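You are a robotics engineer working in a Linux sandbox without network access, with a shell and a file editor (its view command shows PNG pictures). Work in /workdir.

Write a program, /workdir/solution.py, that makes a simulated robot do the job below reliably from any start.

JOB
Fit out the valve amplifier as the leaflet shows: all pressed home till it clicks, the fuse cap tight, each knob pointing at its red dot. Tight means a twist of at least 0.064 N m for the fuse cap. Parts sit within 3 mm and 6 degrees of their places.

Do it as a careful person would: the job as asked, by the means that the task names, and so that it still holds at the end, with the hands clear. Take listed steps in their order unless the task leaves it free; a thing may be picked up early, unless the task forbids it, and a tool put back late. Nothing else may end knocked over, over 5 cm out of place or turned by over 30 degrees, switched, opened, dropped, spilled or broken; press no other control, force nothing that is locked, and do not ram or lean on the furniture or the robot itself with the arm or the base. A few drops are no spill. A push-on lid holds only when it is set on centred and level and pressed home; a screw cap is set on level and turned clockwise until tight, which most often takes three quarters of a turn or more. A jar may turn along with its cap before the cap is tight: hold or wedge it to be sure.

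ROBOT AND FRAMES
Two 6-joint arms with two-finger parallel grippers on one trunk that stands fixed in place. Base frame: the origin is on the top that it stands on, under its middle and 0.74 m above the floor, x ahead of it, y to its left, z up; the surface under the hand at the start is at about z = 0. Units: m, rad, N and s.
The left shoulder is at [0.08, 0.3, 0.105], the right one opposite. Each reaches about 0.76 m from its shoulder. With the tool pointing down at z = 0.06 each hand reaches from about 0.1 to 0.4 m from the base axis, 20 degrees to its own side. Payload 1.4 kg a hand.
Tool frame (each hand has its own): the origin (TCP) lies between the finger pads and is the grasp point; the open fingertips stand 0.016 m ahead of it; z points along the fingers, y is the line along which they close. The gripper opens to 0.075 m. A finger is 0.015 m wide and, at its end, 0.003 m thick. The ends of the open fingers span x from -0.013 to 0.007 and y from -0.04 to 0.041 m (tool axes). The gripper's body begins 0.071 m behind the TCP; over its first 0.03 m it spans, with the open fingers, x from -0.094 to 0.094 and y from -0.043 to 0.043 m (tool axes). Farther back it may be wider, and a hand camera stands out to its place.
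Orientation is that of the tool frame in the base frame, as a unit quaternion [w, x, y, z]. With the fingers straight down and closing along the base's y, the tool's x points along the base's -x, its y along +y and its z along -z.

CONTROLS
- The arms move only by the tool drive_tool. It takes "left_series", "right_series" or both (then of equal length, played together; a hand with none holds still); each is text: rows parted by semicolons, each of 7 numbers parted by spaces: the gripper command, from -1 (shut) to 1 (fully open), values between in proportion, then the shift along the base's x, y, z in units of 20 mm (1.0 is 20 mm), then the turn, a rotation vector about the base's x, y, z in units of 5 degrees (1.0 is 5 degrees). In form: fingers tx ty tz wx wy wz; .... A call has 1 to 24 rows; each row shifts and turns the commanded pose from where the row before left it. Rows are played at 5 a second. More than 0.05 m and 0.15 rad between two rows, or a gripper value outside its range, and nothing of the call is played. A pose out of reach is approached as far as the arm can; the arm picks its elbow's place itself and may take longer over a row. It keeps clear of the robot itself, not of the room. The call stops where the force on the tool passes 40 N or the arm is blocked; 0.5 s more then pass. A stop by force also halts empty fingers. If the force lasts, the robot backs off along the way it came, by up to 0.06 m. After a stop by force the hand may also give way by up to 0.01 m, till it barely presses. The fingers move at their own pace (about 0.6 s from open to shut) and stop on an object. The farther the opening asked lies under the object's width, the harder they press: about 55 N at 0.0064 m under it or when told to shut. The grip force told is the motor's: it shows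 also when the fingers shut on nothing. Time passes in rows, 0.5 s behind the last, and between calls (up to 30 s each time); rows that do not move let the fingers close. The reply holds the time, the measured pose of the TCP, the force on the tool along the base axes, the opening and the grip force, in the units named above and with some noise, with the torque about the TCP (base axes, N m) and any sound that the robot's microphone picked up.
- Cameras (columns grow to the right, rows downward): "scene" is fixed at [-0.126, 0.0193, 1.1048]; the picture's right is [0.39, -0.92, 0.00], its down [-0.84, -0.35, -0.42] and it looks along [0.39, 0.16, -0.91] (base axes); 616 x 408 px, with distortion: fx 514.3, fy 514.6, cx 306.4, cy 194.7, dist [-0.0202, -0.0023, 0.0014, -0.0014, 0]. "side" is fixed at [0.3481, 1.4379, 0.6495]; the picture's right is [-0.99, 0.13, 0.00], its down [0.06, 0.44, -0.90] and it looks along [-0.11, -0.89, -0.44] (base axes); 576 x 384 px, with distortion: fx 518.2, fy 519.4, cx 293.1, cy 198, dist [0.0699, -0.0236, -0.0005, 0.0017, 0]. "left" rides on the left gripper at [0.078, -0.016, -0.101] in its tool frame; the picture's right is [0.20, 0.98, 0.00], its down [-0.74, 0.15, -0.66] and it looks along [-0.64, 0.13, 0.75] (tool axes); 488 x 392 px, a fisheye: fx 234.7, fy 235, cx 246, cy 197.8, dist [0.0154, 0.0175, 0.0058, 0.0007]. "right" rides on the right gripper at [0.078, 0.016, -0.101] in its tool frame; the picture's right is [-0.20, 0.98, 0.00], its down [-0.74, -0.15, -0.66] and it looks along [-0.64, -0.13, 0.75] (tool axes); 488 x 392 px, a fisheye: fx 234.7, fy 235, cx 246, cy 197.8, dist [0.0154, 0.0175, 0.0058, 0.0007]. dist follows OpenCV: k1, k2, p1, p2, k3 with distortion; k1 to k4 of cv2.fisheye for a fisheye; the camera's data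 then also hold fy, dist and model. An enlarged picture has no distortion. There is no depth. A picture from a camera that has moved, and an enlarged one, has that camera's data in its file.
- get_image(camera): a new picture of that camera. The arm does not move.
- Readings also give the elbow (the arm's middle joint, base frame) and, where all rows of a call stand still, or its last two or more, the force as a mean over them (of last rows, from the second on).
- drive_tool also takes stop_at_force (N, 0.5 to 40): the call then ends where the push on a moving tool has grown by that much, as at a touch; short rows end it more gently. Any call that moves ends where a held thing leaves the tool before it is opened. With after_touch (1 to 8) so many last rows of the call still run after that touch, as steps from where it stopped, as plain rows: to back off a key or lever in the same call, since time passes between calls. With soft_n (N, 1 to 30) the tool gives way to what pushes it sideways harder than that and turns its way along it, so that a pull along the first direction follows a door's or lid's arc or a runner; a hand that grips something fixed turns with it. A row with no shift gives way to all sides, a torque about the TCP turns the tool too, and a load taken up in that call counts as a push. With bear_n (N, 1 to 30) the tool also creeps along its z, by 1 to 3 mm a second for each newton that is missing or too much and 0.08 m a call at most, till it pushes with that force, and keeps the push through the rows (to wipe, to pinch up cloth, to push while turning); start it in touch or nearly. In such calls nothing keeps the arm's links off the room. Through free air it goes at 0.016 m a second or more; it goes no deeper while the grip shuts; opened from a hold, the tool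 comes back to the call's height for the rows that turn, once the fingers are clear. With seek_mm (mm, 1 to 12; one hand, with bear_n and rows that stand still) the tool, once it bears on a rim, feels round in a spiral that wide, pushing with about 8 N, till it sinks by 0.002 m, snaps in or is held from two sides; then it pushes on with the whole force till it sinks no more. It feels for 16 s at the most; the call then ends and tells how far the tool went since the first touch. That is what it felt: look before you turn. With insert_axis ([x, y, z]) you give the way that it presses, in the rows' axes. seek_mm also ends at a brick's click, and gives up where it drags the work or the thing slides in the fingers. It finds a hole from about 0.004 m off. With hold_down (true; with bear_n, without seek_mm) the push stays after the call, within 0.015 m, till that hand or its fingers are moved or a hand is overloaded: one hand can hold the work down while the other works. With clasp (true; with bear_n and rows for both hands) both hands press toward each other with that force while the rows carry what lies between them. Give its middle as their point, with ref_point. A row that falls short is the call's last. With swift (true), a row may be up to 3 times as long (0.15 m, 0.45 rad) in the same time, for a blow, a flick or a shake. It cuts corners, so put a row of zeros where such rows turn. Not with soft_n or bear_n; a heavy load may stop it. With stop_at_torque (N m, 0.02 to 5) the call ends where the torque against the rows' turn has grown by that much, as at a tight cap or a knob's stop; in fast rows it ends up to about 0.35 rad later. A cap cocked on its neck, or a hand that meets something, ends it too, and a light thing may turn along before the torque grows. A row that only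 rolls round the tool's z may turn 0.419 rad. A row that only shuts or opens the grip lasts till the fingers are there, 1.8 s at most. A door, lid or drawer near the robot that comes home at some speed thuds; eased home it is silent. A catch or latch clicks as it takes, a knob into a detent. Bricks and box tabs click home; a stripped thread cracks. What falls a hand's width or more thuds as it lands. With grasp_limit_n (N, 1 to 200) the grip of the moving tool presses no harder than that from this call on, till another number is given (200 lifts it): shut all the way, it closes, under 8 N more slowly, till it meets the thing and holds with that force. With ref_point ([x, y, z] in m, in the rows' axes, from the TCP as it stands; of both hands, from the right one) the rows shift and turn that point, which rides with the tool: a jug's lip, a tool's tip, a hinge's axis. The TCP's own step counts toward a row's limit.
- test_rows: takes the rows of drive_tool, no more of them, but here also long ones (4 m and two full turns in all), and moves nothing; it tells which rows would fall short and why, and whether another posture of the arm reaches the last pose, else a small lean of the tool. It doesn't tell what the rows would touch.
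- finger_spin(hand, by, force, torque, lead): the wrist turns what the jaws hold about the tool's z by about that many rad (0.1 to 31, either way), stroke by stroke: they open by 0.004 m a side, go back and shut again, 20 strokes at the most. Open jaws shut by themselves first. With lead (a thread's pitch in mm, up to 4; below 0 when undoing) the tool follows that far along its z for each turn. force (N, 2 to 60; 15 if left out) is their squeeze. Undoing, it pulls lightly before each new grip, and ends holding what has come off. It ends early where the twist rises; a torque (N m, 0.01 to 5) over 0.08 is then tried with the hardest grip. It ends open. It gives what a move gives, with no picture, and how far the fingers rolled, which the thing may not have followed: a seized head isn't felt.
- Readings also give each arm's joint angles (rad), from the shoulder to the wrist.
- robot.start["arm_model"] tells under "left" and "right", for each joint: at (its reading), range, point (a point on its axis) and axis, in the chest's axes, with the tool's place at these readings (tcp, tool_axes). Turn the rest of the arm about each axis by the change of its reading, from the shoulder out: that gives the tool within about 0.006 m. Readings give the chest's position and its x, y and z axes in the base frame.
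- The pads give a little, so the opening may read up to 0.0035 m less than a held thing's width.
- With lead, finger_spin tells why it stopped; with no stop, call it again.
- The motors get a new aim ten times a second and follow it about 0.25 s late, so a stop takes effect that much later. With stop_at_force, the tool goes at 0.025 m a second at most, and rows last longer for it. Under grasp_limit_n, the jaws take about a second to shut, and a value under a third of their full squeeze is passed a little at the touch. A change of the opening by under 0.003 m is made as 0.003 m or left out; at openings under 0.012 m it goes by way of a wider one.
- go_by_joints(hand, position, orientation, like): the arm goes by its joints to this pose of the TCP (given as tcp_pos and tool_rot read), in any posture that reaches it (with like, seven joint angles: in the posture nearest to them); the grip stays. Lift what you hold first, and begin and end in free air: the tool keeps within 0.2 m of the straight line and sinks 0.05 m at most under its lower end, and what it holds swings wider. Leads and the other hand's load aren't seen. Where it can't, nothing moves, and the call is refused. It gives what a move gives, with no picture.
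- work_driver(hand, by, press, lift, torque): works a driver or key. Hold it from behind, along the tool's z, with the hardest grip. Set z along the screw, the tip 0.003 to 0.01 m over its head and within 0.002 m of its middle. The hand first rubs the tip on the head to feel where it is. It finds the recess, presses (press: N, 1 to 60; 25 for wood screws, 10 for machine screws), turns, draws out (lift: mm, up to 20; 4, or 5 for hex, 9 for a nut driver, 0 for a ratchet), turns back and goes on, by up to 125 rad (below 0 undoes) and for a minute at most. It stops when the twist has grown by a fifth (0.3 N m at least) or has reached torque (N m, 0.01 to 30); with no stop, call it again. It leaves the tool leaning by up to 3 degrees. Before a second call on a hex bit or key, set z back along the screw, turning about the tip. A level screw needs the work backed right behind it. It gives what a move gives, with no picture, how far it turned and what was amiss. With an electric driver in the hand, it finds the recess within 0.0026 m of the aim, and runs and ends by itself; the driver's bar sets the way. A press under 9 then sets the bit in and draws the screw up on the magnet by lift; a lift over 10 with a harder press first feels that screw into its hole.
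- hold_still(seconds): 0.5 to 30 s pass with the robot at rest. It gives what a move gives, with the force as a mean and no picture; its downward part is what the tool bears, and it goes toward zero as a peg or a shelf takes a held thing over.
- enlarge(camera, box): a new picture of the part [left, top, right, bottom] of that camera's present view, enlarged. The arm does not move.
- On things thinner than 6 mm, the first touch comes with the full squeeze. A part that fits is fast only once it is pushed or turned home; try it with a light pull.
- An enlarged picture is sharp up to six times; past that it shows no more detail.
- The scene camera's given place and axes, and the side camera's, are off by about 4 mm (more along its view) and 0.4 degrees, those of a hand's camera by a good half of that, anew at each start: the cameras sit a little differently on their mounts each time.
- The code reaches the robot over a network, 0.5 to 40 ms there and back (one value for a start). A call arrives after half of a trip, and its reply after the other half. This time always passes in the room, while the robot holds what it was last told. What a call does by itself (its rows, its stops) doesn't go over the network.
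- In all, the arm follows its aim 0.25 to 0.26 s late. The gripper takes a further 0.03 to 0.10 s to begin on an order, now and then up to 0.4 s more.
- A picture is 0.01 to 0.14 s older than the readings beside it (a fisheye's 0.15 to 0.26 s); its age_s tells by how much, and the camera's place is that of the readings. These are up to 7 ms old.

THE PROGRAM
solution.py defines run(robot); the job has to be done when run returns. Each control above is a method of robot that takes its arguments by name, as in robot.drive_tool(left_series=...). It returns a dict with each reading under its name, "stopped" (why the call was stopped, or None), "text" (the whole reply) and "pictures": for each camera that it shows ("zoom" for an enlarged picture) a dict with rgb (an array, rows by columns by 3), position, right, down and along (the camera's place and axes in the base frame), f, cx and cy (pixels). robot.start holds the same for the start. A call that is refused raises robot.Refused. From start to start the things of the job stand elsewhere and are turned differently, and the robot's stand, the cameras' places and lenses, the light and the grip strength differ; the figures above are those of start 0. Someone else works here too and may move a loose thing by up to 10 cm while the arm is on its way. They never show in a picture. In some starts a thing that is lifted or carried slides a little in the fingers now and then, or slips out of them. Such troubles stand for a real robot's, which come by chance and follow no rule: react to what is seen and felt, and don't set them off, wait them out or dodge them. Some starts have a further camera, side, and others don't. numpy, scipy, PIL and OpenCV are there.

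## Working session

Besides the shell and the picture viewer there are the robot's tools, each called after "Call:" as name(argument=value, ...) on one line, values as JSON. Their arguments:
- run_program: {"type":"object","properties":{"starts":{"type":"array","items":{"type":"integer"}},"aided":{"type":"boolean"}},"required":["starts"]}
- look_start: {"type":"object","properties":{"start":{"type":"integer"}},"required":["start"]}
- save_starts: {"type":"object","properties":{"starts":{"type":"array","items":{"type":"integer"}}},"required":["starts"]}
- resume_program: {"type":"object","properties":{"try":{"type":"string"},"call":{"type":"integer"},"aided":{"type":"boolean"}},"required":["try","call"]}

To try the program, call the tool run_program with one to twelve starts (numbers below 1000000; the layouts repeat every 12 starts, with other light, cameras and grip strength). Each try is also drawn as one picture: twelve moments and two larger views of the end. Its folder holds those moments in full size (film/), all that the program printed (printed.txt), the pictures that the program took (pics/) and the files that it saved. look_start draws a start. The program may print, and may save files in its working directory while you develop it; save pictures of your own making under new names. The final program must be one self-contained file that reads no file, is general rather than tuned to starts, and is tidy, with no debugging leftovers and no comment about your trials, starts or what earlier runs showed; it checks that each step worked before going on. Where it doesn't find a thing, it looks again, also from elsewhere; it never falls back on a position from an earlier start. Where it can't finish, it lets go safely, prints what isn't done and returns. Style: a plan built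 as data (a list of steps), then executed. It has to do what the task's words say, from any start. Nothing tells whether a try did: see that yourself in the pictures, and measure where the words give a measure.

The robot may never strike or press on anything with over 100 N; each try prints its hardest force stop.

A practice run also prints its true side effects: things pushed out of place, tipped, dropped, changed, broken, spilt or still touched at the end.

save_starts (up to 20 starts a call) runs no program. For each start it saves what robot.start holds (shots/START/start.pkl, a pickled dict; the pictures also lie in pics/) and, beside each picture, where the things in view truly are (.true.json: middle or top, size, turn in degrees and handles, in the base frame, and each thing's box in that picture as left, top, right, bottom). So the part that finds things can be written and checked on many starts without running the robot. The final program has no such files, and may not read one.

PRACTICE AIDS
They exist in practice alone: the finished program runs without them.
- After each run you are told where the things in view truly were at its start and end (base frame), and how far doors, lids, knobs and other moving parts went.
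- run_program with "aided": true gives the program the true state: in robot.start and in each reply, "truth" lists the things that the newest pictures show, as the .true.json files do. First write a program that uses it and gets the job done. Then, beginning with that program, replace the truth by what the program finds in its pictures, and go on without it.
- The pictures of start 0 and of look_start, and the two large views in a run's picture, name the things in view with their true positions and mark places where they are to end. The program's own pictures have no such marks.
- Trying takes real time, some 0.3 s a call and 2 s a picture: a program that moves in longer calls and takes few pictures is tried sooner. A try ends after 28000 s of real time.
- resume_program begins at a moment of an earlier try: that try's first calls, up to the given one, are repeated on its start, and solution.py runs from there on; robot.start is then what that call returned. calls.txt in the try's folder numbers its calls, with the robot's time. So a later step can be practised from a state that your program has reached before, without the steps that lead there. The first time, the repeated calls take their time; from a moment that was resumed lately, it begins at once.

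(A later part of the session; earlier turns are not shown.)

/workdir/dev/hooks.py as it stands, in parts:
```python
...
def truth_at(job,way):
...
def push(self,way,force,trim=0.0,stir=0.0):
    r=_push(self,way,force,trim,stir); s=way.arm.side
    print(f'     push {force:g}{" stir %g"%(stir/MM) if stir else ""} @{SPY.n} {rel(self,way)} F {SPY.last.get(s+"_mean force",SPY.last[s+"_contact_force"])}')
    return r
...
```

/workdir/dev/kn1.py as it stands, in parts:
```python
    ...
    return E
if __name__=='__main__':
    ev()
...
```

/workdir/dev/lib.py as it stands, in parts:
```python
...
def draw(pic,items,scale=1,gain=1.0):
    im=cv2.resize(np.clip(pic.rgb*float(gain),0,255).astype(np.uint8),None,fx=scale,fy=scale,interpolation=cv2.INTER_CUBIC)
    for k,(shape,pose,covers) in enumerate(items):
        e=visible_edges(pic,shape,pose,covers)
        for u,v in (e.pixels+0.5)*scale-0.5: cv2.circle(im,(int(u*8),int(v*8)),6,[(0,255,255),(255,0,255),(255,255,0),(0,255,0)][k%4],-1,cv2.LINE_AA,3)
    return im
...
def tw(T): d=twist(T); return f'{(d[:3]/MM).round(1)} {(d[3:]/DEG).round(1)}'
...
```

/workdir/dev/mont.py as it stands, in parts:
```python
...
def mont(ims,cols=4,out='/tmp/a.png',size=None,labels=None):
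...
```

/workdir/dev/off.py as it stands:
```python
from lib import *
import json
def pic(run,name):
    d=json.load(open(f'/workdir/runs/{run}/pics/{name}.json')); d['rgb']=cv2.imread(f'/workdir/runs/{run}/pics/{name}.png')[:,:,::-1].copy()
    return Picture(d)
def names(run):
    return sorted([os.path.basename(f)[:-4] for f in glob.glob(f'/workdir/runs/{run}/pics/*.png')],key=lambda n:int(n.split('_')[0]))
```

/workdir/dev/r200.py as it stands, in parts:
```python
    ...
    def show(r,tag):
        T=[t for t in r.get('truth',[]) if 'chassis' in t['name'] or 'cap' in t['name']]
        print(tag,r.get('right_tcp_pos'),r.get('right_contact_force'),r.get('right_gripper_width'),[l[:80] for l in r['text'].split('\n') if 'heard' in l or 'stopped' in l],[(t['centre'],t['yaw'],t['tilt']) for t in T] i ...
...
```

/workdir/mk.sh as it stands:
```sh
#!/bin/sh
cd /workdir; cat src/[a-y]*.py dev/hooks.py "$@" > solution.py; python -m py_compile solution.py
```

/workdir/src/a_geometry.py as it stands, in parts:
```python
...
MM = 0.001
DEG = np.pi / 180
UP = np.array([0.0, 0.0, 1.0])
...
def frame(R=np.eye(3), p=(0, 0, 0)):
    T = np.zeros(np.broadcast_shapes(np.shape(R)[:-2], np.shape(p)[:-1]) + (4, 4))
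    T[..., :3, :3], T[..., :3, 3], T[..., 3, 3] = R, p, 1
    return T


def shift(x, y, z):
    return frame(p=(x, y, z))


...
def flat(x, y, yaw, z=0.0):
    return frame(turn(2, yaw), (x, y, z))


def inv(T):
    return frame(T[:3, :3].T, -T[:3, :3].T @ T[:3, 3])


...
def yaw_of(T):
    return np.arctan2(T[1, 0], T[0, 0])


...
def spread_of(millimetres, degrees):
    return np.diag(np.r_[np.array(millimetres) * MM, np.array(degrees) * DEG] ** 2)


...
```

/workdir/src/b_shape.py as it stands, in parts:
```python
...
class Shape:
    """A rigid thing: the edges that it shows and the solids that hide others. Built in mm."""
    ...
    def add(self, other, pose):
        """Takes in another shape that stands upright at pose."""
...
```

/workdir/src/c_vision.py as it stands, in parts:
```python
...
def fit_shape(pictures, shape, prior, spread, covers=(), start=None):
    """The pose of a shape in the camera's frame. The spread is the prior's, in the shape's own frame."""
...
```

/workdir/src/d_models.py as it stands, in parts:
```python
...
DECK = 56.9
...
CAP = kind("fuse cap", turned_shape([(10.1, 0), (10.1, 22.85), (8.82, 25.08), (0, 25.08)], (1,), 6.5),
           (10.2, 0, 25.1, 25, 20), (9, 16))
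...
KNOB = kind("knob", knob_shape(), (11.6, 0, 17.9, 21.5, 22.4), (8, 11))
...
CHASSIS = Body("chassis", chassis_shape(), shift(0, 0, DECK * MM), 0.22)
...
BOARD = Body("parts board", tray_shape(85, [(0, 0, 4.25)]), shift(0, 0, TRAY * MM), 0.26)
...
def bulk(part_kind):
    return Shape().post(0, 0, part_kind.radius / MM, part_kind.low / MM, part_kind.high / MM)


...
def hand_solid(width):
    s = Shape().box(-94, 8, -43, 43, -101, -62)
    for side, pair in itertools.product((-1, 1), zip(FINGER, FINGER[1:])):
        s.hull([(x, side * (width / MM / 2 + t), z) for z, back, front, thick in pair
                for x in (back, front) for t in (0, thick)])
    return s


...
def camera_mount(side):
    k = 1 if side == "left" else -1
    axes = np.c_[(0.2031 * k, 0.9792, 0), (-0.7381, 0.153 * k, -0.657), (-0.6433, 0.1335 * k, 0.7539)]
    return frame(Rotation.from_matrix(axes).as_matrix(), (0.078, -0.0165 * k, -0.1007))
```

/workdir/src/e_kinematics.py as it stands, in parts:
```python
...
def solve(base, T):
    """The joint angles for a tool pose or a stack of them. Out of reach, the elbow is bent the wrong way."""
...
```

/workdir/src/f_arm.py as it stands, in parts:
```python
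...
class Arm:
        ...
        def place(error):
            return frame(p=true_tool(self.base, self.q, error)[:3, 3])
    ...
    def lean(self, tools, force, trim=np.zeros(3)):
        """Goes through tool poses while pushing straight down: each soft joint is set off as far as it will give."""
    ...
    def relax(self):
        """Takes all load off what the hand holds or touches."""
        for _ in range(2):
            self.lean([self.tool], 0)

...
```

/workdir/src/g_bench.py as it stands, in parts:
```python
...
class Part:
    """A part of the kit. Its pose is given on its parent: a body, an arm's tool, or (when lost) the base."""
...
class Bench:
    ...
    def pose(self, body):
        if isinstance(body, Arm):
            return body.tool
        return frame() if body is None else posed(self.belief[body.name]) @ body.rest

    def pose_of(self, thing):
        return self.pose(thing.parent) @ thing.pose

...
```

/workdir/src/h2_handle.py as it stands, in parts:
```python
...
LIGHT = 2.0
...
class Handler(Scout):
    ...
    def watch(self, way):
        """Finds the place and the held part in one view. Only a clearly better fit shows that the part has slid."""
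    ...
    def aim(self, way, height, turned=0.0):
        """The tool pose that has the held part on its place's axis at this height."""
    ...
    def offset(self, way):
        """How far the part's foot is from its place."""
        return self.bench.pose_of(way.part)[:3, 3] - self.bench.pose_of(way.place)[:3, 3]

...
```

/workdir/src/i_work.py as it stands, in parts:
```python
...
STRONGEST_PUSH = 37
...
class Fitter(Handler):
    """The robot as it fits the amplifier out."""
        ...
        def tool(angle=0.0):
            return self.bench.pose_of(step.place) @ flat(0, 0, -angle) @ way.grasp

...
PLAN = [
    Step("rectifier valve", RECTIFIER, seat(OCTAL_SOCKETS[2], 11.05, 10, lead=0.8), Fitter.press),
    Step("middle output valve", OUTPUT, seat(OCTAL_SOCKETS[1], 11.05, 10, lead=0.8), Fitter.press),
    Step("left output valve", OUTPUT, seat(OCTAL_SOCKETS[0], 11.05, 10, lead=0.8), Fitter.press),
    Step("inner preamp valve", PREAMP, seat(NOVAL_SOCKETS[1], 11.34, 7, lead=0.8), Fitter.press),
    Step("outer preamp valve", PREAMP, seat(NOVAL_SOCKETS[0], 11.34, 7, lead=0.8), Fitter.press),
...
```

View /tmp/a.png

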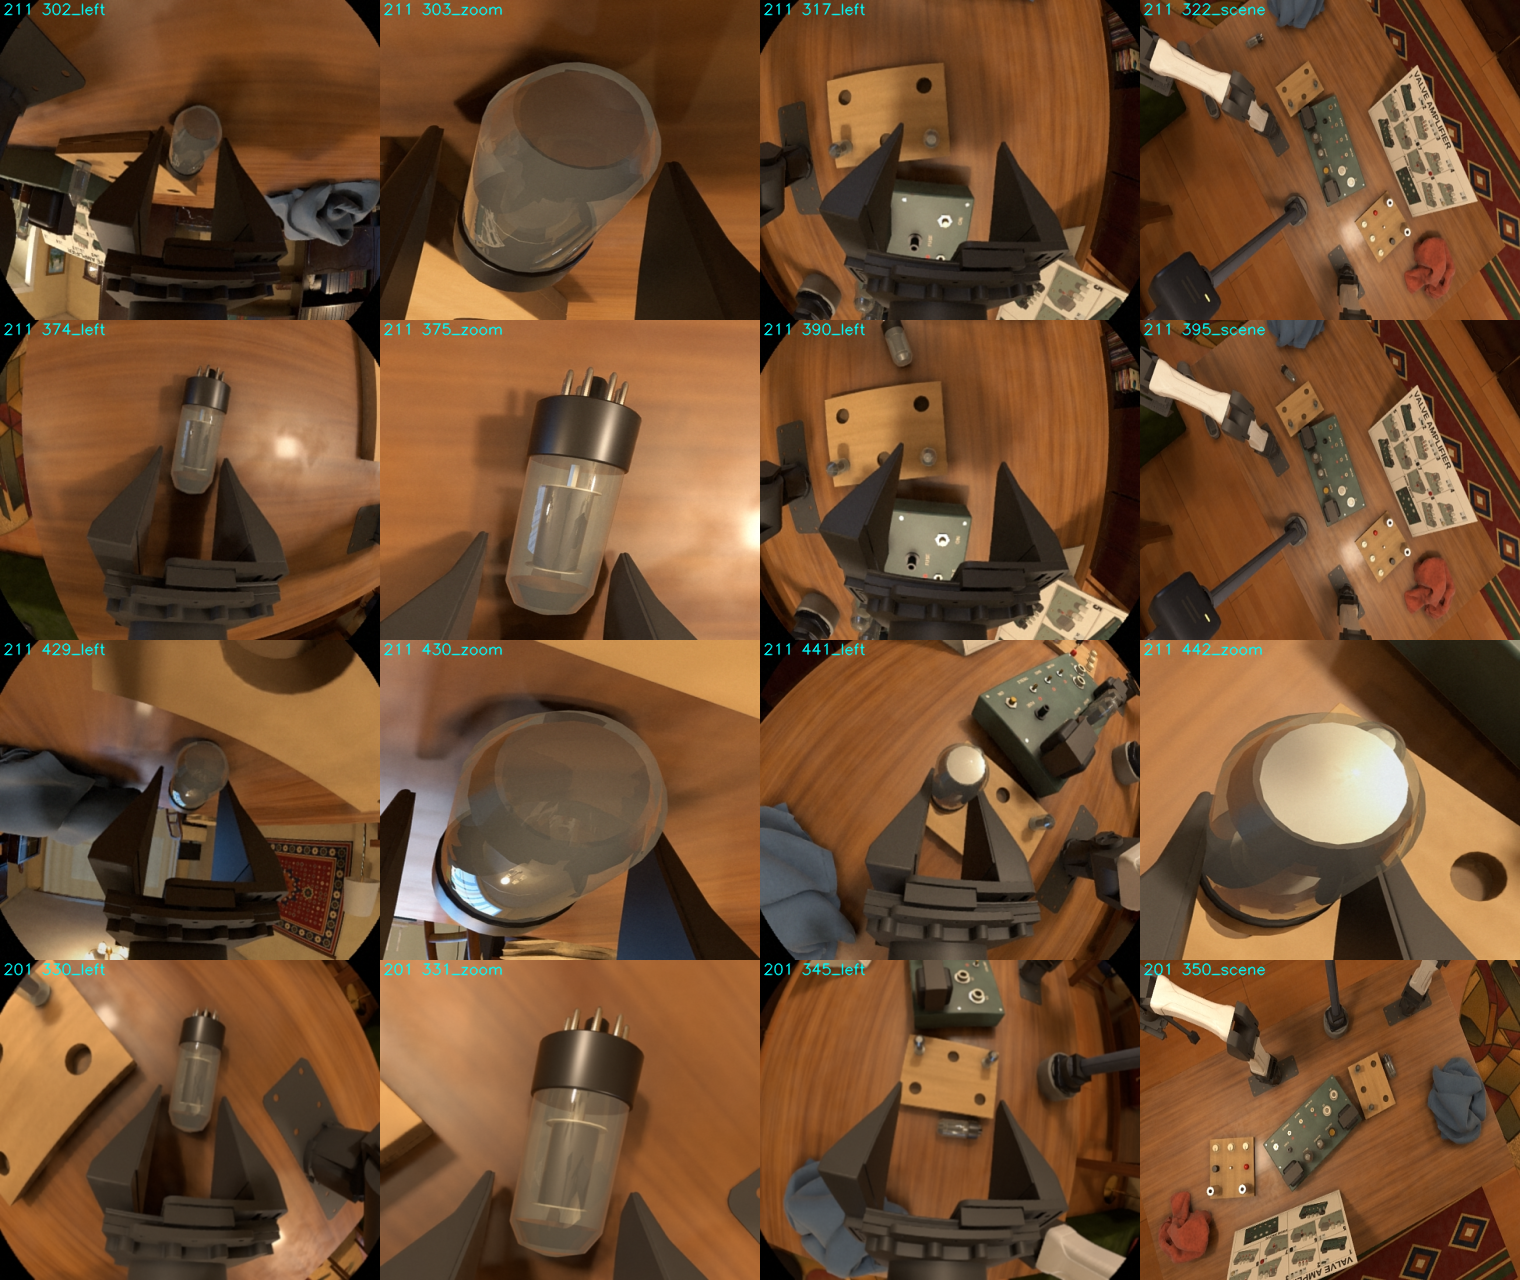

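```bash
cd /workdir/runs; for d in 024_start51 024_start58 030_start118; do echo == $d; n=$(grep -n "held thing left" $d/printed.txt | head -1 | cut -d: -f1); sed -n "$((n-6)),$((n+1))p" $d/printed.txt | cut -c1-190; done; echo; grep -l "left the tool" 0[01]*/printed.txt 02[0-3]*/printed.txt; echo; for f in 024*/printed.txt 029*/printed.txt 030*/printed.txt; do awk -v f=${f%%/*} '/^carry_out\(left output/{on=1} /^carry_out\(inner pre/{on=0} on&&/watch\(.*on valve block/{if(!seen){print f, $0; seen=1}}' $f; done | sed 's/watch(\[//; s/->.*inhand//' | cut -c1-170
```

```text
== 024_start51
       fit#44 sight valve block @136 share 0.49 n 401 step [-0.7 -0.   0.1] [0.  0.2 0. ]
       fit#45 sight output valve 1 @136 share 0.53 n 634 step [-0.  -0.  -0.1] [-0. -0. -0.]
       fit#46 sight valve block @143 share 0.53 n 427 step [-0.2  0.2 -0.1] [-0.1  0.   0.2]
       fit#47 sight output valve 1 @143 share 0.51 n 648 step [-0.1  0.   0. ] [-0. -0.  0.]
 fit(output valve, middle output valve) @151 t 184 cpu 57
    choose() -> [left output valve cost 0.6 lean 10 on chassis]
   !152 drive_tool ['heard: thud', 'stopped in row 17 (left hand): the held thing left the tool; the commanded pose is now the measured one']
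middle output valve: the left arm was stopped: stopped in row 17 (left hand): the held thing left the tool; the commanded pose is now the measured one
== 024_start58
       fit#99 sight valve block @339 share 0.49 n 822 step [-0.3  0.2 -0.1] [0.1 0.1 0. ]
       fit#100 sight output valve 0 @339 share 0.50 n 634 step [-0.1 -0.1  0.2] [-0.1 -0.   0. ]
       fit#101 sight valve block @344 share 0.49 n 826 step [-0.6 -0.8 -0.2] [0.  0.1 0.2]
       fit#102 sight output valve 0 @344 share 0.52 n 648 step [-0.  -0.1  0.2] [-0.  0.  0.]
 fit(output valve, left output valve) @352 t 368 cpu 62
    choose() -> [left output valve cost 3.0 lean 10 on chassis]
   !353 drive_tool ['heard: thud', 'stopped in row 24 (left hand): the held thing left the tool; the commanded pose is now the measured one']
left output valve: the left arm was stopped: stopped in row 24 (left hand): the held thing left the tool; the commanded pose is now the measured one
== 030_start118
   see_loose(left, output valve) -> [193.3 633.9  52.8] tilt 0 TRUE off [-4.3 -3.9 -0.8] tilt 0 tips [195.9 636.3 100.5]
       fit#108 sight valve block @410 share 0.47 n 805 step [ 0.1 -0.9  0.1] [0.  0.1 0.3]
       fit#109 sight output valve 0 @410 share 0.49 n 696 step [-0.2  0.1  0. ] [-0. -0. -0.]
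   see_loose(left, output valve) -> [193.5 634.1  52.8] tilt 0 TRUE off [-4.5 -4.1 -0.8] tilt 0 tips [194.5 637.3  48.2]
 fit(output valve, left output valve) @418 t 583 cpu 168
    choose() -> [left output valve cost 2.8 lean 10 play 14 on chassis]
   !419 drive_tool ['heard: thud', 'stopped in row 23 (left hand): the held thing left the tool; the commanded pose is now the measured one']
left output valve: the left arm was stopped: stopped in row 23 (left hand): the held thing left the tool; the commanded pose is now the measured one

022_start2/printed.txt

024_start48    left output valve cost 2.2 lean 60 on valve block])  [-0.4 -0.6 -0.6] [-0.9  0.4  0. ] w 28.6
024_start49    left output valve cost 2.0 lean 65 on valve block])  [-1.7  0.3 -0.5] [0.3 1.5 0. ] w 28.6
024_start52    left output valve cost 2.1 lean 65 on valve block])  [ 0.3 -0.4 -0.6] [-0.5 -0.3  0. ] w 28.5
024_start53    left output valve cost 3.0 lean 70 on valve block])  [-0.9  0.3 -0.9] [ 0.8  0.7 -0. ] w 28.5
024_start54    left output valve cost 2.9 lean 70 on valve block])  [-1.5  0.2  1.1] [ 0.2  0.9 -0. ] w 28.7
024_start55    left output valve cost 1.8 lean 65 on valve block])  [-1.3  0.1 -0.5] [-0.2  1.3  0. ] w 28.6
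024_start57    left output valve cost 1.5 lean 55 on valve block])  [-0.4  0.1 -0.3] [-0.   1.5  0. ] w 28.7
024_start58    left output valve cost 3.4 lean 65 on valve block])  [-0.3  0.  -0.5] [ 0.1  0.1 -0. ] w 28.6
024_start59    left output valve cost 2.1 lean 65 on valve block])  [-1.6  0.1 -0.4] [-0.1  1.6  0. ] w 28.6
029_start103    left output valve cost 1.9 lean 55 play 14 on valve block])  [-0.1  0.1 -1.1] [-0.   0.2  0. ] w 28.8
029_start105    left output valve cost 1.5 lean 56 play 14 on valve block])  [-0.1 -0.3 -0.2] [-0.2  0.3 -0. ] w 28.6
029_start106    left output valve cost 3.9 lean 72 play 14 on valve block])  [-0.6  0.8 -1.4] [ 0.9  0.2 -0. ] w 28.7
029_start107    left output valve cost 1.8 lean 61 play 14 on valve block])  [ 0.8  0.5 -0.8] [ 0.3 -0.5  0. ] w 28.6
029_start108    left output valve cost 2.1 lean 71 play 14 on valve block])  [ 0.3 -0.  -0.5] [-0.  -0.5  0. ] w 28.8
029_start109    left output valve cost 2.7 lean 67 play 14 on valve block])  [-0.3  0.3 -0.5] [-0.1  0.1  0.1] w 28.1
029_start111    left output valve cost 1.8 lean 62 play 14 on valve block])  [ 0.3 -0.3  0.5] [-0.4 -0.1  0. ] w 28.8
029_start112    left output valve cost 2.3 lean 71 play 14 on valve block])  [-1.1  0.3  0.3] [ 0.4 -0.3 -0. ] w 28.6
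029_start113    left output valve cost 2.0 lean 56 play 14 on valve block])  [-0.7 -0.2 -0.3] [-0.2  0.1  0. ] w 28.5
029_start114    left output valve cost 2.2 lean 71 play 14 on valve block])  [-0.5  0.3  0.3] [ 0.3  0.  -0. ] w 28.6
030_start107    left output valve cost 1.8 lean 61 play 14 on valve block])  [0.5 0.4 0.2] [ 0.3 -0.4  0. ] w 28.6
030_start111    left output valve cost 1.9 lean 62 play 14 on valve block])  [ 0.3  0.2 -0.4] [-0.1  0.2  0. ] w 28.8
030_start115    left output valve cost 3.0 lean 61 play 14 on valve block])  [-0.  -0.  -0.4] [-0.1  0.   0. ] w 28.6
030_start117    left output valve cost 1.5 lean 57 play 14 on valve block])  [-0.4 -0.2 -0.2] [-0.3  0.3  0. ] w 28.5
030_start118    left output valve cost 3.5 lean 72 play 14 on valve block])  [-0.2  0.1 -0.4] [ 0.1 -0.3 -0. ] w 28.6
030_start119    left output valve cost 1.8 lean 62 play 14 on valve block])  [ 0.1  0.7 -0.1] [ 0.5 -0.3  0. ] w 28.6
030_start120    left output valve cost 5.5 lean 77 play 14 on valve block])  [-0.9 -0.2 -0.2] [-0.3  0.6  0. ] w 28.5
030_start121    left output valve cost 2.8 lean 66 play 14 on valve block])  [-0.5  0.3 -0.9] [0.3 0.6 0. ] w 28.6
030_start123    left output valve cost 1.9 lean 62 play 14 on valve block])  [0.  0.1 0.5] [-0.1  0.   0. ] w 28.5
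030_start124    left output valve cost 2.1 lean 70 play 14 on valve block])  [-0.5  0.4 -0.6] [ 0.4  0.4 -0. ] w 28.8
```

```bash
cd /workdir/dev; python - <<'E'
from off import *
ims=[];labs=[]
for run,C in (('032_start211',flat(.24,.085,79*DEG,DECK*MM)),('032_start207',flat(.269,.071,82*DEG,DECK*MM))):
    N=names(run); sc=[n for n in N if 'scene' in n]
    a,b=N.index(sc[-3]),N.index(sc[-2]); seq=N[a+1:b]; print(run,seq)
    for n in seq:
        if 'zoom' in n: ims.append(pic(run,n).rgb); labs.append(run[-3:]+' '+n)
mont(ims,6,size=(255,255),labels=labs)
E
```

```text
032_start211 ['1520_right', '1521_zoom', '1525_right', '1526_zoom', '1532_right', '1533_zoom', '1539_right', '1540_zoom', '1552_right', '1553_zoom', '1556_right', '1557_zoom', '1563_right', '1564_zoom', '1577_right', '1578_zoom', '1581_right', '1582_zoom', '1600_right', '1601_zoom']
032_start207 ['1475_right', '1476_zoom', '1480_right', '1481_zoom', '1487_right', '1488_zoom', '1494_right', '1495_zoom', '1507_right', '1508_zoom', '1511_right', '1512_zoom', '1518_right', '1519_zoom', '1533_right', '1534_zoom', '1537_right', '1538_zoom', '1556_right', '1557_zoom']
```

View /tmp/a.png

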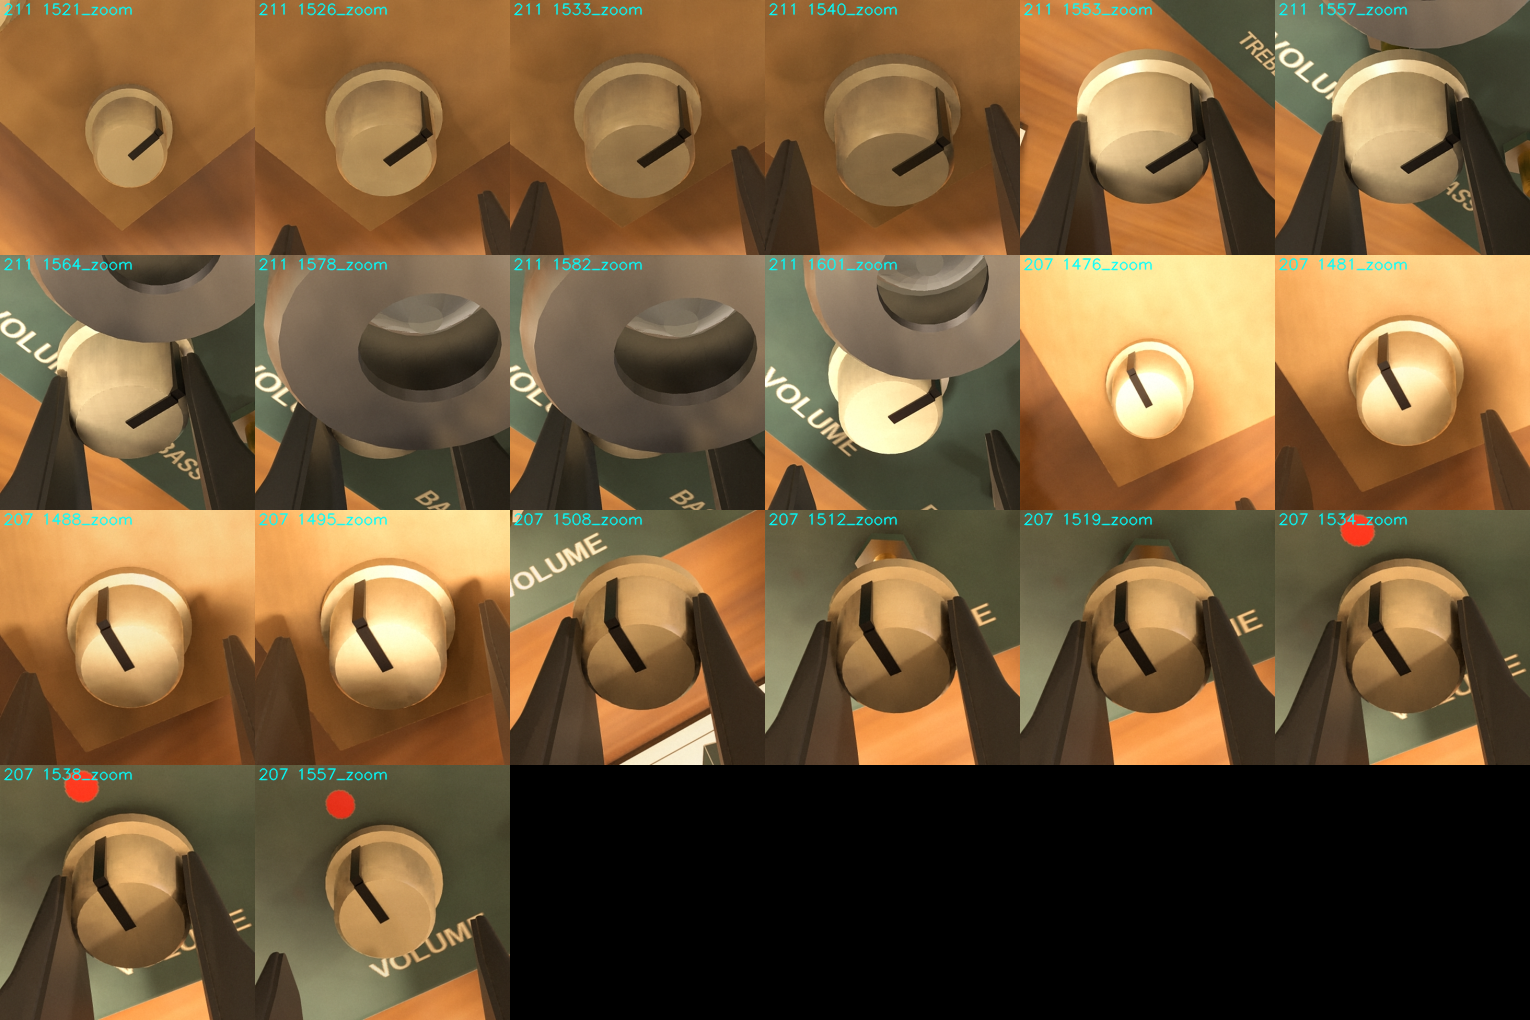

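```bash
cd /workdir/dev; cat > k1.py <<'E'
from off import *
sh=Shape().add(CHASSIS.shape,frame())
for st in PLAN[:11]: sh.add(bulk(st.kind),st.place.pose)
def study(run,C,ns,side,goal,show=None):
    N=names(run); M=camera_mount(side); inhand=None
    for n in ns:
        w=pic(run,n); z=pic(run,N[N.index(n)+1]); cov=[(hand_solid(0.022),inv(M),MM)]
        f=max((fit_shape([w],sh,inv(w.pose)@shift(dx,dy,0.005)@C,spread_of((8,8,8),(3,3,3)),cov) for dx in (-.015,0,.015) for dy in (-.025,0,.025)),key=lambda f:f.share)
        f=fit_shape([w,z],sh,f.pose,spread_of((2,2,2),(1,1,1)),cov,f.pose)
        G=f.pose@goal; tool=inv(G)@inv(M)
        prior=G@frame(p=tool[:3,3]-KNOB.hold*UP) if n!=ns[-1] else G
        if inhand is not None and n!=ns[-1]: prior=inhand
        g=fit_shape([z,w],KNOB.shape,prior,spread_of((1.5,1.5,1.5),(2,2,4)),cov)
        g2=fit_shape([z,w],KNOB.shape,prior,spread_of((1.5,1.5,1.5),(2,2,4)),cov,prior)
        if inhand is None: inhand=g.pose
        P=inv(G)@g.pose
        print(run[-3:],n,f'share {f.share:.2f} knob {g.share:.2f}/{g2.share:.2f} hand yaw {np.degrees(np.arctan2(tool[1,1],tool[0,1])):.1f} knob at',(P[:3,3]/MM).round(1),f'yaw {yaw_of(P)/DEG:.1f}/{yaw_of(inv(G)@g2.pose)/DEG:.1f} inhand',tw(inv(inhand)@g.pose),'q6',solve(np.array([.06,.3*(1 if side=="left" else -1),.105]),w.pose@inv(M)).round(3))
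        if show is not None: show.append(draw(z,[(KNOB.shape,g.pose,cov)]))
if __name__=='__main__':
    ims=[]
    study('032_start211',flat(.24,.085,79*DEG,DECK*MM),['1556_right','1563_right','1577_right','1581_right','1600_right'],'right',PLAN[11].place.pose,ims)
    study('032_start207',flat(.269,.071,82*DEG,DECK*MM),['1511_right','1518_right','1533_right','1537_right','1556_right'],'right',PLAN[11].place.pose,ims)
    mont(ims,5,size=(310,310))
E
python k1.py
```

```text
211 1556_right share 0.68 knob 0.65/0.24 hand yaw 61.0 knob at [ 0.4  0.3 23.7] yaw -0.1/-0.6 inhand [0. 0. 0.] [0. 0. 0.] q6 [0.985 0.556 1.172 1.262 0.05  0.107]
211 1563_right share 0.71 knob 0.51/0.51 hand yaw 61.1 knob at [ 1.2 -0.1 16.9] yaw -0.1/-0.1 inhand [ 0.1 -0.  -0.1] [ 0.2 -0.2 -0.1] q6 [0.986 0.543 1.219 1.217 0.052 0.106]
211 1577_right share 0.77 knob 0.18/0.18 hand yaw 60.7 knob at [0.1 0.  0.9] yaw 2.5/3.5 inhand [ 0.1  0.1 -0.1] [0.3 0.1 2.9] q6 [0.984 0.556 1.262 1.177 0.054 0.112]
211 1581_right share 0.76 knob 0.16/0.16 hand yaw 60.7 knob at [ 1.3 -0.9 -0.4] yaw 1.0/1.5 inhand [ 1.3 -0.8 -1.4] [1.3 0.2 1.4] q6 [0.986 0.552 1.269 1.17  0.054 0.113]
211 1600_right share 0.51 knob 0.52/0.52 hand yaw 61.9 knob at [ 0.  -0.1  0.1] yaw -2.9/-2.9 inhand [ -0.3   0.2 -24. ] [-0.  -0.9 -3.7] q6 [0.984 0.567 1.153 1.278 0.051 0.092]
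207 1511_right share 0.66 knob 0.66/0.66 hand yaw -15.5 knob at [ 2.1 -0.8 21.8] yaw -0.1/-0.1 inhand [0. 0. 0.] [0. 0. 0.] q6 [0.793 0.67  1.013 1.494 0.023 1.278]
207 1518_right share 0.60 knob 0.66/0.66 hand yaw -15.6 knob at [-0.5 -1.  16.7] yaw -0.0/-0.0 inhand [ 0. -0. -0.] [-0.  -0.   0.2] q6 [0.791 0.648 1.07  1.453 0.022 1.275]
207 1533_right share 0.58 knob 0.64/0.64 hand yaw -15.9 knob at [-0.  -0.1  0.8] yaw 0.5/0.5 inhand [-0.1  0.   0.1] [-0.1  0.1  0.9] q6 [0.794 0.648 1.134 1.392 0.024 1.282]
207 1537_right share 0.57 knob 0.64/0.64 hand yaw -16.4 knob at [ 0.  -0.   0.7] yaw 0.1/0.1 inhand [-0.1  0.   0. ] [0.1 0.2 1.1] q6 [0.795 0.648 1.133 1.393 0.024 1.291]
207 1556_right share 0.61 knob 0.64/0.64 hand yaw -18.0 knob at [-0.  -0.1  0.1] yaw 2.2/2.2 inhand [  0.6   0.4 -25.9] [0.2 0.3 4.8] q6 [0.794 0.636 1.051 1.48  0.027 1.317]
```

View /tmp/a.png

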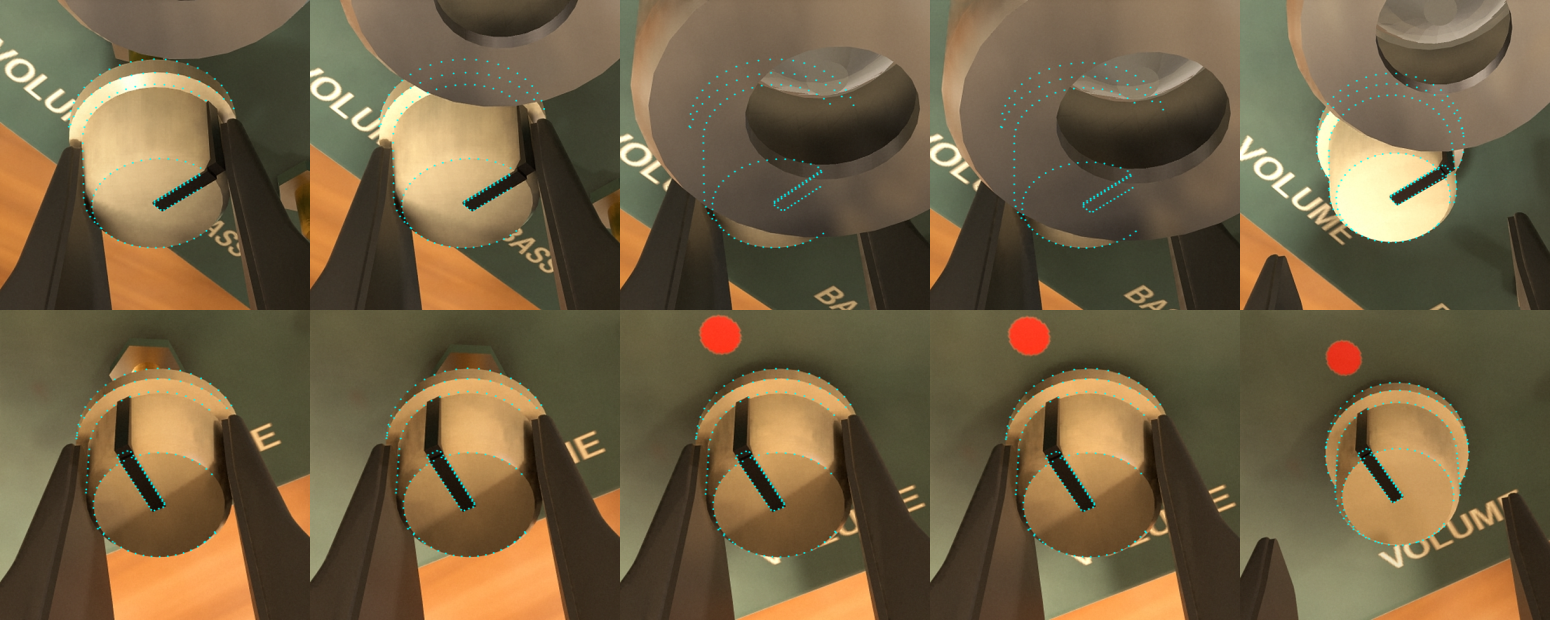

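```bash
cd /workdir/dev; cp -r ../src /tmp/src_bak7; cat > x20.py <<'E'

# ---- experiment: cap pull test, knob turning
KEEP=False; VERB=False
_init=Fitter.__init__
def init(self,robot):
    _init(self,robot); self.doubts=[BOARD]
    for st in PLAN[:7]+PLAN[9:11]:
        p=Part(st.kind,CHASSIS,st.place.pose if st.kind is not CAP else shift(0,0,-0.04)); p.steps_done=[st.label]; self.bench.parts.append(p)
Fitter.__init__=init
def pull(self,way,tag):
    for f in (6,):
        z=way.arm.tool[2,3]; way.arm.lean([way.arm.tool],-f); print('PULL',tag,f,'rose',round((way.arm.tool[2,3]-z)/MM,1),SPY.last[way.arm.side+'_contact_force'])
_sink=Fitter.sink
def sink(self,way):
    _sink(self,way)
    if way.part.kind is CAP and way.place.parent is CHASSIS and (not hasattr(self,'pulled') or self.offset(way)[2]<1.5*MM):
        self.pulled=True; pull(self,way,f'z {self.offset(way)[2]/MM:.1f}'); _sink(self,way); print('PULL after z',round(self.offset(way)[2]/MM,1))
Fitter.sink=sink
def peek(self,way,tag):
    pose=way.part.pose; self.watch(way); a=way.arm
    P=inv(self.bench.pose_of(way.place)); print('PEEK',tag,'hand',round(np.degrees(np.arctan2(*(P@a.tool)[1::-1,1])),1),'knob',round(yaw_of(P@self.bench.pose_of(way.part))/DEG,1),'slid',tw(inv(pose)@way.part.pose),truth_at(self,way)); way.part.pose=pose
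_press=Fitter.press
def press(self,way):
    for _ in range(2):
        self.watch(way); self.push(way,LIGHT)
    peek(self,way,'start'); force=LIGHT
    while not way.arm.clicked and force<STRONGEST_PUSH:
        force=min(force+2,STRONGEST_PUSH)
        try: self.push(way,force)
        except Failure: break
        if force%6==0 or way.arm.clicked: peek(self,way,f'{force} {way.arm.clicked}')
    self.push(way,force/2); peek(self,way,'half')
    if way.place is PLAN[-1].place:
        way.arm.relax(); peek(self,way,'relaxed')
        for a in (3,6,9):
            way.arm.lean([self.aim(way,self.offset(way)[2],a*DEG)],2); peek(self,way,f'turn {a} torque {way.arm.torque}')
    way.arm.relax(); peek(self,way,'relaxed')
PLAN[11:]=[st._replace(finish=press) for st in PLAN[11:]]
E
cd ..; ./mk.sh dev/x20.py; echo built
```

```text
built
```

Call:
run_program(starts=[207,211,200,202], aided=true)

```text
start 207: the program ran to its end; ended at 1297 s after 916 calls; force stops 0; side effects: none; picture: runs/035_start207/film.png
truly, at the start (base frame, m): valve amplifier chassis middle [0.269, 0.071, 0.057], turned 82.0 degrees; ceramic fuse middle [0.245, -0.25, 0.024], turned -104.0 degrees; output valve middle [0.17, 0.448, 0.015], turned -110.0 degrees; output valve middle [0.314, 0.376, 0.052], turned -96.0 degrees; rectifier valve middle [0.247, 0.312, 0.056], turned -96.0 degrees; preamp valve middle [0.182, 0.319, 0.042], turned -96.0 degrees; valve shield middle [0.319, -0.208, 0.052], turned -104.0 degrees; preamp valve middle [0.311, 0.306, 0.042], turned -96.0 degrees; valve shield middle [0.292, -0.321, 0.052], turned -104.0 degrees; pointer knob middle [0.199, -0.179, 0.029], turned -104.0 degrees; pointer knob middle [0.185, -0.235,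 0.029], turned -104.0 degrees; pointer knob middle [0.171, -0.292, 0.029], turned -104.0 degrees; fuse cap middle [0.232, -0.306, 0.033], turned -104.0 degrees; pilot lens middle [0.259, -0.193, 0.029], turned -104.0 degrees; valve block middle [0.25, 0.347, 0.01], turned -96.0 degrees; amplifier parts board middle [0.245, -0.25, 0.01], turned -104.0 degrees
truly, at the end (base frame, m): valve amplifier chassis middle [0.269, 0.071, 0.057], turned 82.0 degrees; output valve middle [0.17, 0.448, 0.015], turned -110.0 degrees; output valve middle [0.314, 0.376, 0.052], turned -96.0 degrees; rectifier valve middle [0.247, 0.312, 0.056], turned -96.0 degrees; preamp valve middle [0.182, 0.319, 0.042], turned -96.0 degrees; valve shield middle [0.319, -0.208, 0.052], turned -104.0 degrees; preamp valve middle [0.311, 0.306, 0.042], turned -96.0 degrees; valve shield middle [0.292, -0.321, 0.052], turned -104.0 degrees; pointer knob middle [0.315, 0.025, 0.068], turned 83.0 degrees; pointer knob middle [0.323, 0.079, 0.068], turned 82.0 degrees; pointer knob middle [0.33, 0.134, 0.068], turned 83.0 degrees; fuse cap middle [0.294, 0.169, 0.087], turned 22.0 degrees; pilot lens middle [0.259, -0.191, 0.029], turned -104.0 degrees
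0.1  0.7]
   inspect([left knob cost 1.8 lean 20 play 14 on chassis]) ->  TRUE [0.9 0.4] z -1 tilt 0 yaw 1
 back_off() @910 t 1283 cpu 364
The amplifier is fitted out.
END calls 916 t 1297.3 cpu 364
.........................................................................................................................................................................................................................................................................................................................................................................................................................................................................................................................................................................................................................................................................................................................................................................................................................................................................................................................................................................................................................................................................................................................................................................................................................................................................................................................................................................................................................................................................................................................................................................................................................................................................................................................................................................................................................................................................................................................................................................................................................................................................................................................................................................................................................................................................................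...................................................................................................

start 211: the program ran to its end; ended at 634 s after 575 calls; force stops 0; side effects: none; picture: runs/035_start211/film.png
truly, at the start (base frame, m): valve amplifier chassis middle [0.24, 0.085, 0.057], turned 79.0 degrees; ceramic fuse middle [0.283, -0.254, 0.024], turned -87.0 degrees; output valve middle [0.161, 0.449, 0.015], turned 72.0 degrees; output valve middle [0.305, 0.385, 0.052], turned -90.0 degrees; rectifier valve middle [0.245, 0.315, 0.056], turned -90.0 degrees; preamp valve middle [0.18, 0.315, 0.042], turned -90.0 degrees; valve shield middle [0.342, -0.193, 0.052], turned -87.0 degrees; preamp valve middle [0.31, 0.315, 0.042], turned -90.0 degrees; valve shield middle [0.347, -0.309, 0.052], turned -87.0 degrees; pointer knob middle [0.218, -0.2, 0.029], turned -87.0 degrees; pointer knob middle [0.221, -0.258, 0.029], turned -87.0 degrees; pointer knob middle [0.224, -0.315, 0.029], turned -87.0 degrees; fuse cap middle [0.286, -0.312, 0.033], turned -87.0 degrees; pilot lens middle [0.28, -0.197, 0.029], turned -87.0 degrees; amplifier parts board middle [0.283, -0.254, 0.01], turned -87.0 degrees; valve block middle [0.245, 0.35, 0.01], turned -90.0 degrees
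truly, at the end (base frame, m): valve amplifier chassis middle [0.24, 0.085, 0.057], turned 79.0 degrees; ceramic fuse middle [0.271, 0.18, 0.075], turned -43.0 degrees; output valve middle [0.161, 0.449, 0.015], turned 72.0 degrees; output valve middle [0.305, 0.385, 0.052], turned -90.0 degrees; rectifier valve middle [0.245, 0.315, 0.056], turned -90.0 degrees; preamp valve middle [0.18, 0.315, 0.042], turned -90.0 degrees; valve shield middle [0.342, -0.194, 0.052], turned -87.0 degrees; preamp valve middle [0.31, 0.315, 0.042], turned -90.0 degrees; valve shield middle [0.347, -0.309, 0.052], turned -87.0 degrees; pointer knob middle [0.305, 0.144, 0.068], turned 79.0 degrees; pointer knob middle [0.294, 0.09, 0.068], turned 80.0 degrees; pointer knob middle [0.283, 0.036, 0.068], turned 77.0 degrees; fuse cap middle [0.271, 0.181, 0.087], turned -32.0 degrees; pilot lens middle [0.28, -0.197, 0.029], turned -87.0 degrees
0.2  0.8]
   inspect([left knob cost 2.9 lean 10 play 14 on chassis]) ->  TRUE [ 0.3 -0.5] z -1 tilt 0 yaw 0
 back_off() @569 t 622 cpu 108
The amplifier is fitted out.
END calls 575 t 633.8 cpu 108
.........................................................................................................................................................................................................................................................................................................................................................................................................................................................................................................................................................................................................................................................................................................................................................................................................................................................................................................................................................................................................................................................................................................................................................................................................................................................................................................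...................................................................................................................................................................................................................................................................................................................................................................................................................................................................................................................................................................................................................................................................................................................................................................................................................................................................................................................................................................................................................................................................................

start 200: the program ran to its end; ended at 821 s after 687 calls; force stops 0; side effects: none; picture: runs/035_start200/film.png
truly, at the start (base frame, m): valve amplifier chassis middle [0.247, 0.021, 0.057], turned -166.0 degrees; ceramic fuse middle [0.324, -0.249, 0.024], turned -88.0 degrees; output valve middle [0.198, 0.381, 0.052], turned -87.0 degrees; output valve middle [0.317, 0.387, 0.052], turned -87.0 degrees; rectifier valve middle [0.261, 0.314, 0.056], turned -87.0 degrees; preamp valve middle [0.196, 0.311, 0.042], turned -87.0 degrees; valve shield middle [0.384, -0.188, 0.052], turned -88.0 degrees; preamp valve middle [0.326, 0.317, 0.042], turned -87.0 degrees; valve shield middle [0.388, -0.304, 0.052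], turned -88.0 degrees; pointer knob middle [0.26, -0.193, 0.029], turned -88.0 degrees; pointer knob middle [0.262, -0.251, 0.029], turned -88.0 degrees; pointer knob middle [0.264, -0.309, 0.029], turned -88.0 degrees; fuse cap middle [0.326, -0.306, 0.033], turned -88.0 degrees; pilot lens middle [0.322, -0.191, 0.029], turned -88.0 degrees; amplifier parts board middle [0.324, -0.249, 0.01], turned -88.0 degrees; valve block middle [0.259, 0.349, 0.01], turned -87.0 degrees
truly, at the end (base frame, m): valve amplifier chassis middle [0.247, 0.021, 0.057], turned -166.0 degrees; output valve middle [0.198, 0.381, 0.052], turned -87.0 degrees; output valve middle [0.317, 0.387, 0.052], turned -87.0 degrees; rectifier valve middle [0.261, 0.314, 0.056], turned -87.0 degrees; preamp valve middle [0.196, 0.311, 0.042], turned -87.0 degrees; valve shield middle [0.384, -0.188, 0.052], turned -88.0 degrees; preamp valve middle [0.326, 0.317, 0.042], turned -87.0 degrees; valve shield middle [0.388, -0.304, 0.052], turned -88.0 degrees; pointer knob middle [0.22, 0.068, 0.068], turned -165.0 degrees; pointer knob middle [0.167, 0.054, 0.068], turned -165.0 degrees; pointer knob middle [0.273, 0.081, 0.068], turned -166.0 degrees; fuse cap middle [0.147, 0.008, 0.087], turned -48.0 degrees; pilot lens middle [0.322, -0.191, 0.029], turned -88.0 degrees
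0.5 -0.4]
   inspect([right knob cost 1.5 lean 0 play 14 on chassis]) ->  TRUE [-0.4  0.6] z -1 tilt 0 yaw 1
 back_off() @681 t 805 cpu 124
The amplifier is fitted out.
END calls 687 t 821.1 cpu 124
.........................................................................................................................................................................................................................................................................................................................................................................................................................................................................................................................................................................................................................................................................................................................................................................................................................................................................................................................................................................................................................................................................................................................................................................................................................................................................................................................................................................................................................................................................................................................................................................................................................................................................................................................................................................................................................................................................................................................................................................................................................................................................................................................................................................................................................................................................................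...................................................................................................

start 202: the program ran to its end; ended at 672 s after 572 calls; force stops 0; side effects: none; picture: runs/035_start202/film.png
truly, at the start (base frame, m): valve amplifier chassis middle [0.286, 0.32, 0.057], turned 85.0 degrees; ceramic fuse middle [0.313, -0.003, 0.024], turned -88.0 degrees; output valve middle [0.11, 0.678, 0.015], turned 9.0 degrees; output valve middle [0.311, 0.634, 0.052], turned -89.0 degrees; rectifier valve middle [0.252, 0.563, 0.056], turned -89.0 degrees; preamp valve middle [0.187, 0.562, 0.042], turned -89.0 degrees; valve shield middle [0.373, 0.058, 0.052], turned -88.0 degrees; preamp valve middle [0.317, 0.564, 0.042], turned -89.0 degrees; valve shield middle [0.378, -0.058, 0.052], turned -88.0 degrees; pointer knob middle [0.249, 0.053, 0.029], turned -88.0 degrees; pointer knob middle [0.251, -0.005, 0.029], turned -88.0 degrees; pointer knob middle [0.254, -0.063, 0.029], turned -88.0 degrees; fuse cap middle [0.316, -0.061, 0.033], turned -88.0 degrees; pilot lens middle [0.311, 0.055, 0.029], turned -88.0 degrees; red band t-shirt middle [0.377, -0.223, 0.037], its own corners (two of the hem, then the upper outer ends) [[0.436, -0.197, 0.001], [0.386, -0.244, 0.001], [0.272, -0.211, 0.006], [0.351, -0.182, 0.001]], the middle of its top edge [0.365, -0.209, 0.076], 16% lying open; amplifier leaflet middle [0.548, 0.144, 0.133], turned -84.0 degrees
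truly, at the end (base frame, m): valve amplifier chassis middle [0.286, 0.32, 0.057], turned 85.0 degrees; ceramic fuse middle [0.306, 0.419, 0.075], turned 9.0 degrees; output valve middle [0.11, 0.678, 0.015], turned 9.0 degrees; output valve middle [0.311, 0.634, 0.052], turned -89.0 degrees; rectifier valve middle [0.252, 0.563, 0.056], turned -89.0 degrees; preamp valve middle [0.187, 0.562, 0.042], turned -89.0 degrees; valve shield middle [0.373, 0.058, 0.052], turned -88.0 degrees; preamp valve middle [0.317, 0.564, 0.042], turned -89.0 degrees; valve shield middle [0.378, -0.058, 0.052], turned -88.0 degrees; pointer knob middle [0.339, 0.33, 0.068], turned 84.0 degrees; pointer knob middle [0.334, 0.276, 0.068], turned 84.0 degrees; pointer knob middle [0.344, 0.385, 0.068], turned 85.0 degrees; fuse cap middle [0.306, 0.419, 0.087], turned -30.0 degrees; pilot lens middle [0.311, 0.055, 0.029], turned -88.0 degrees
0.3  1.2]
   inspect([left knob cost 2.2 lean 20 play 14 on chassis]) ->  TRUE [-0.2 -0.1] z -1 tilt 0 yaw 0
 back_off() @567 t 661 cpu 125
The amplifier is fitted out.
END calls 572 t 671.5 cpu 125
...........................................................................................................................................................................................................................................................................................................................................................................................................................................................................................................................................................................................................................................................................................................................................................................................................................................................................................................................................................................................................................................................................................................................................................................................................................................................................................................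.................................................................................................................................................................................................................................................................................................................................................................................................................................................................................................................................................................................................................................................................................................................................................................................................................................................................................................................................................................................................................................................................................
```

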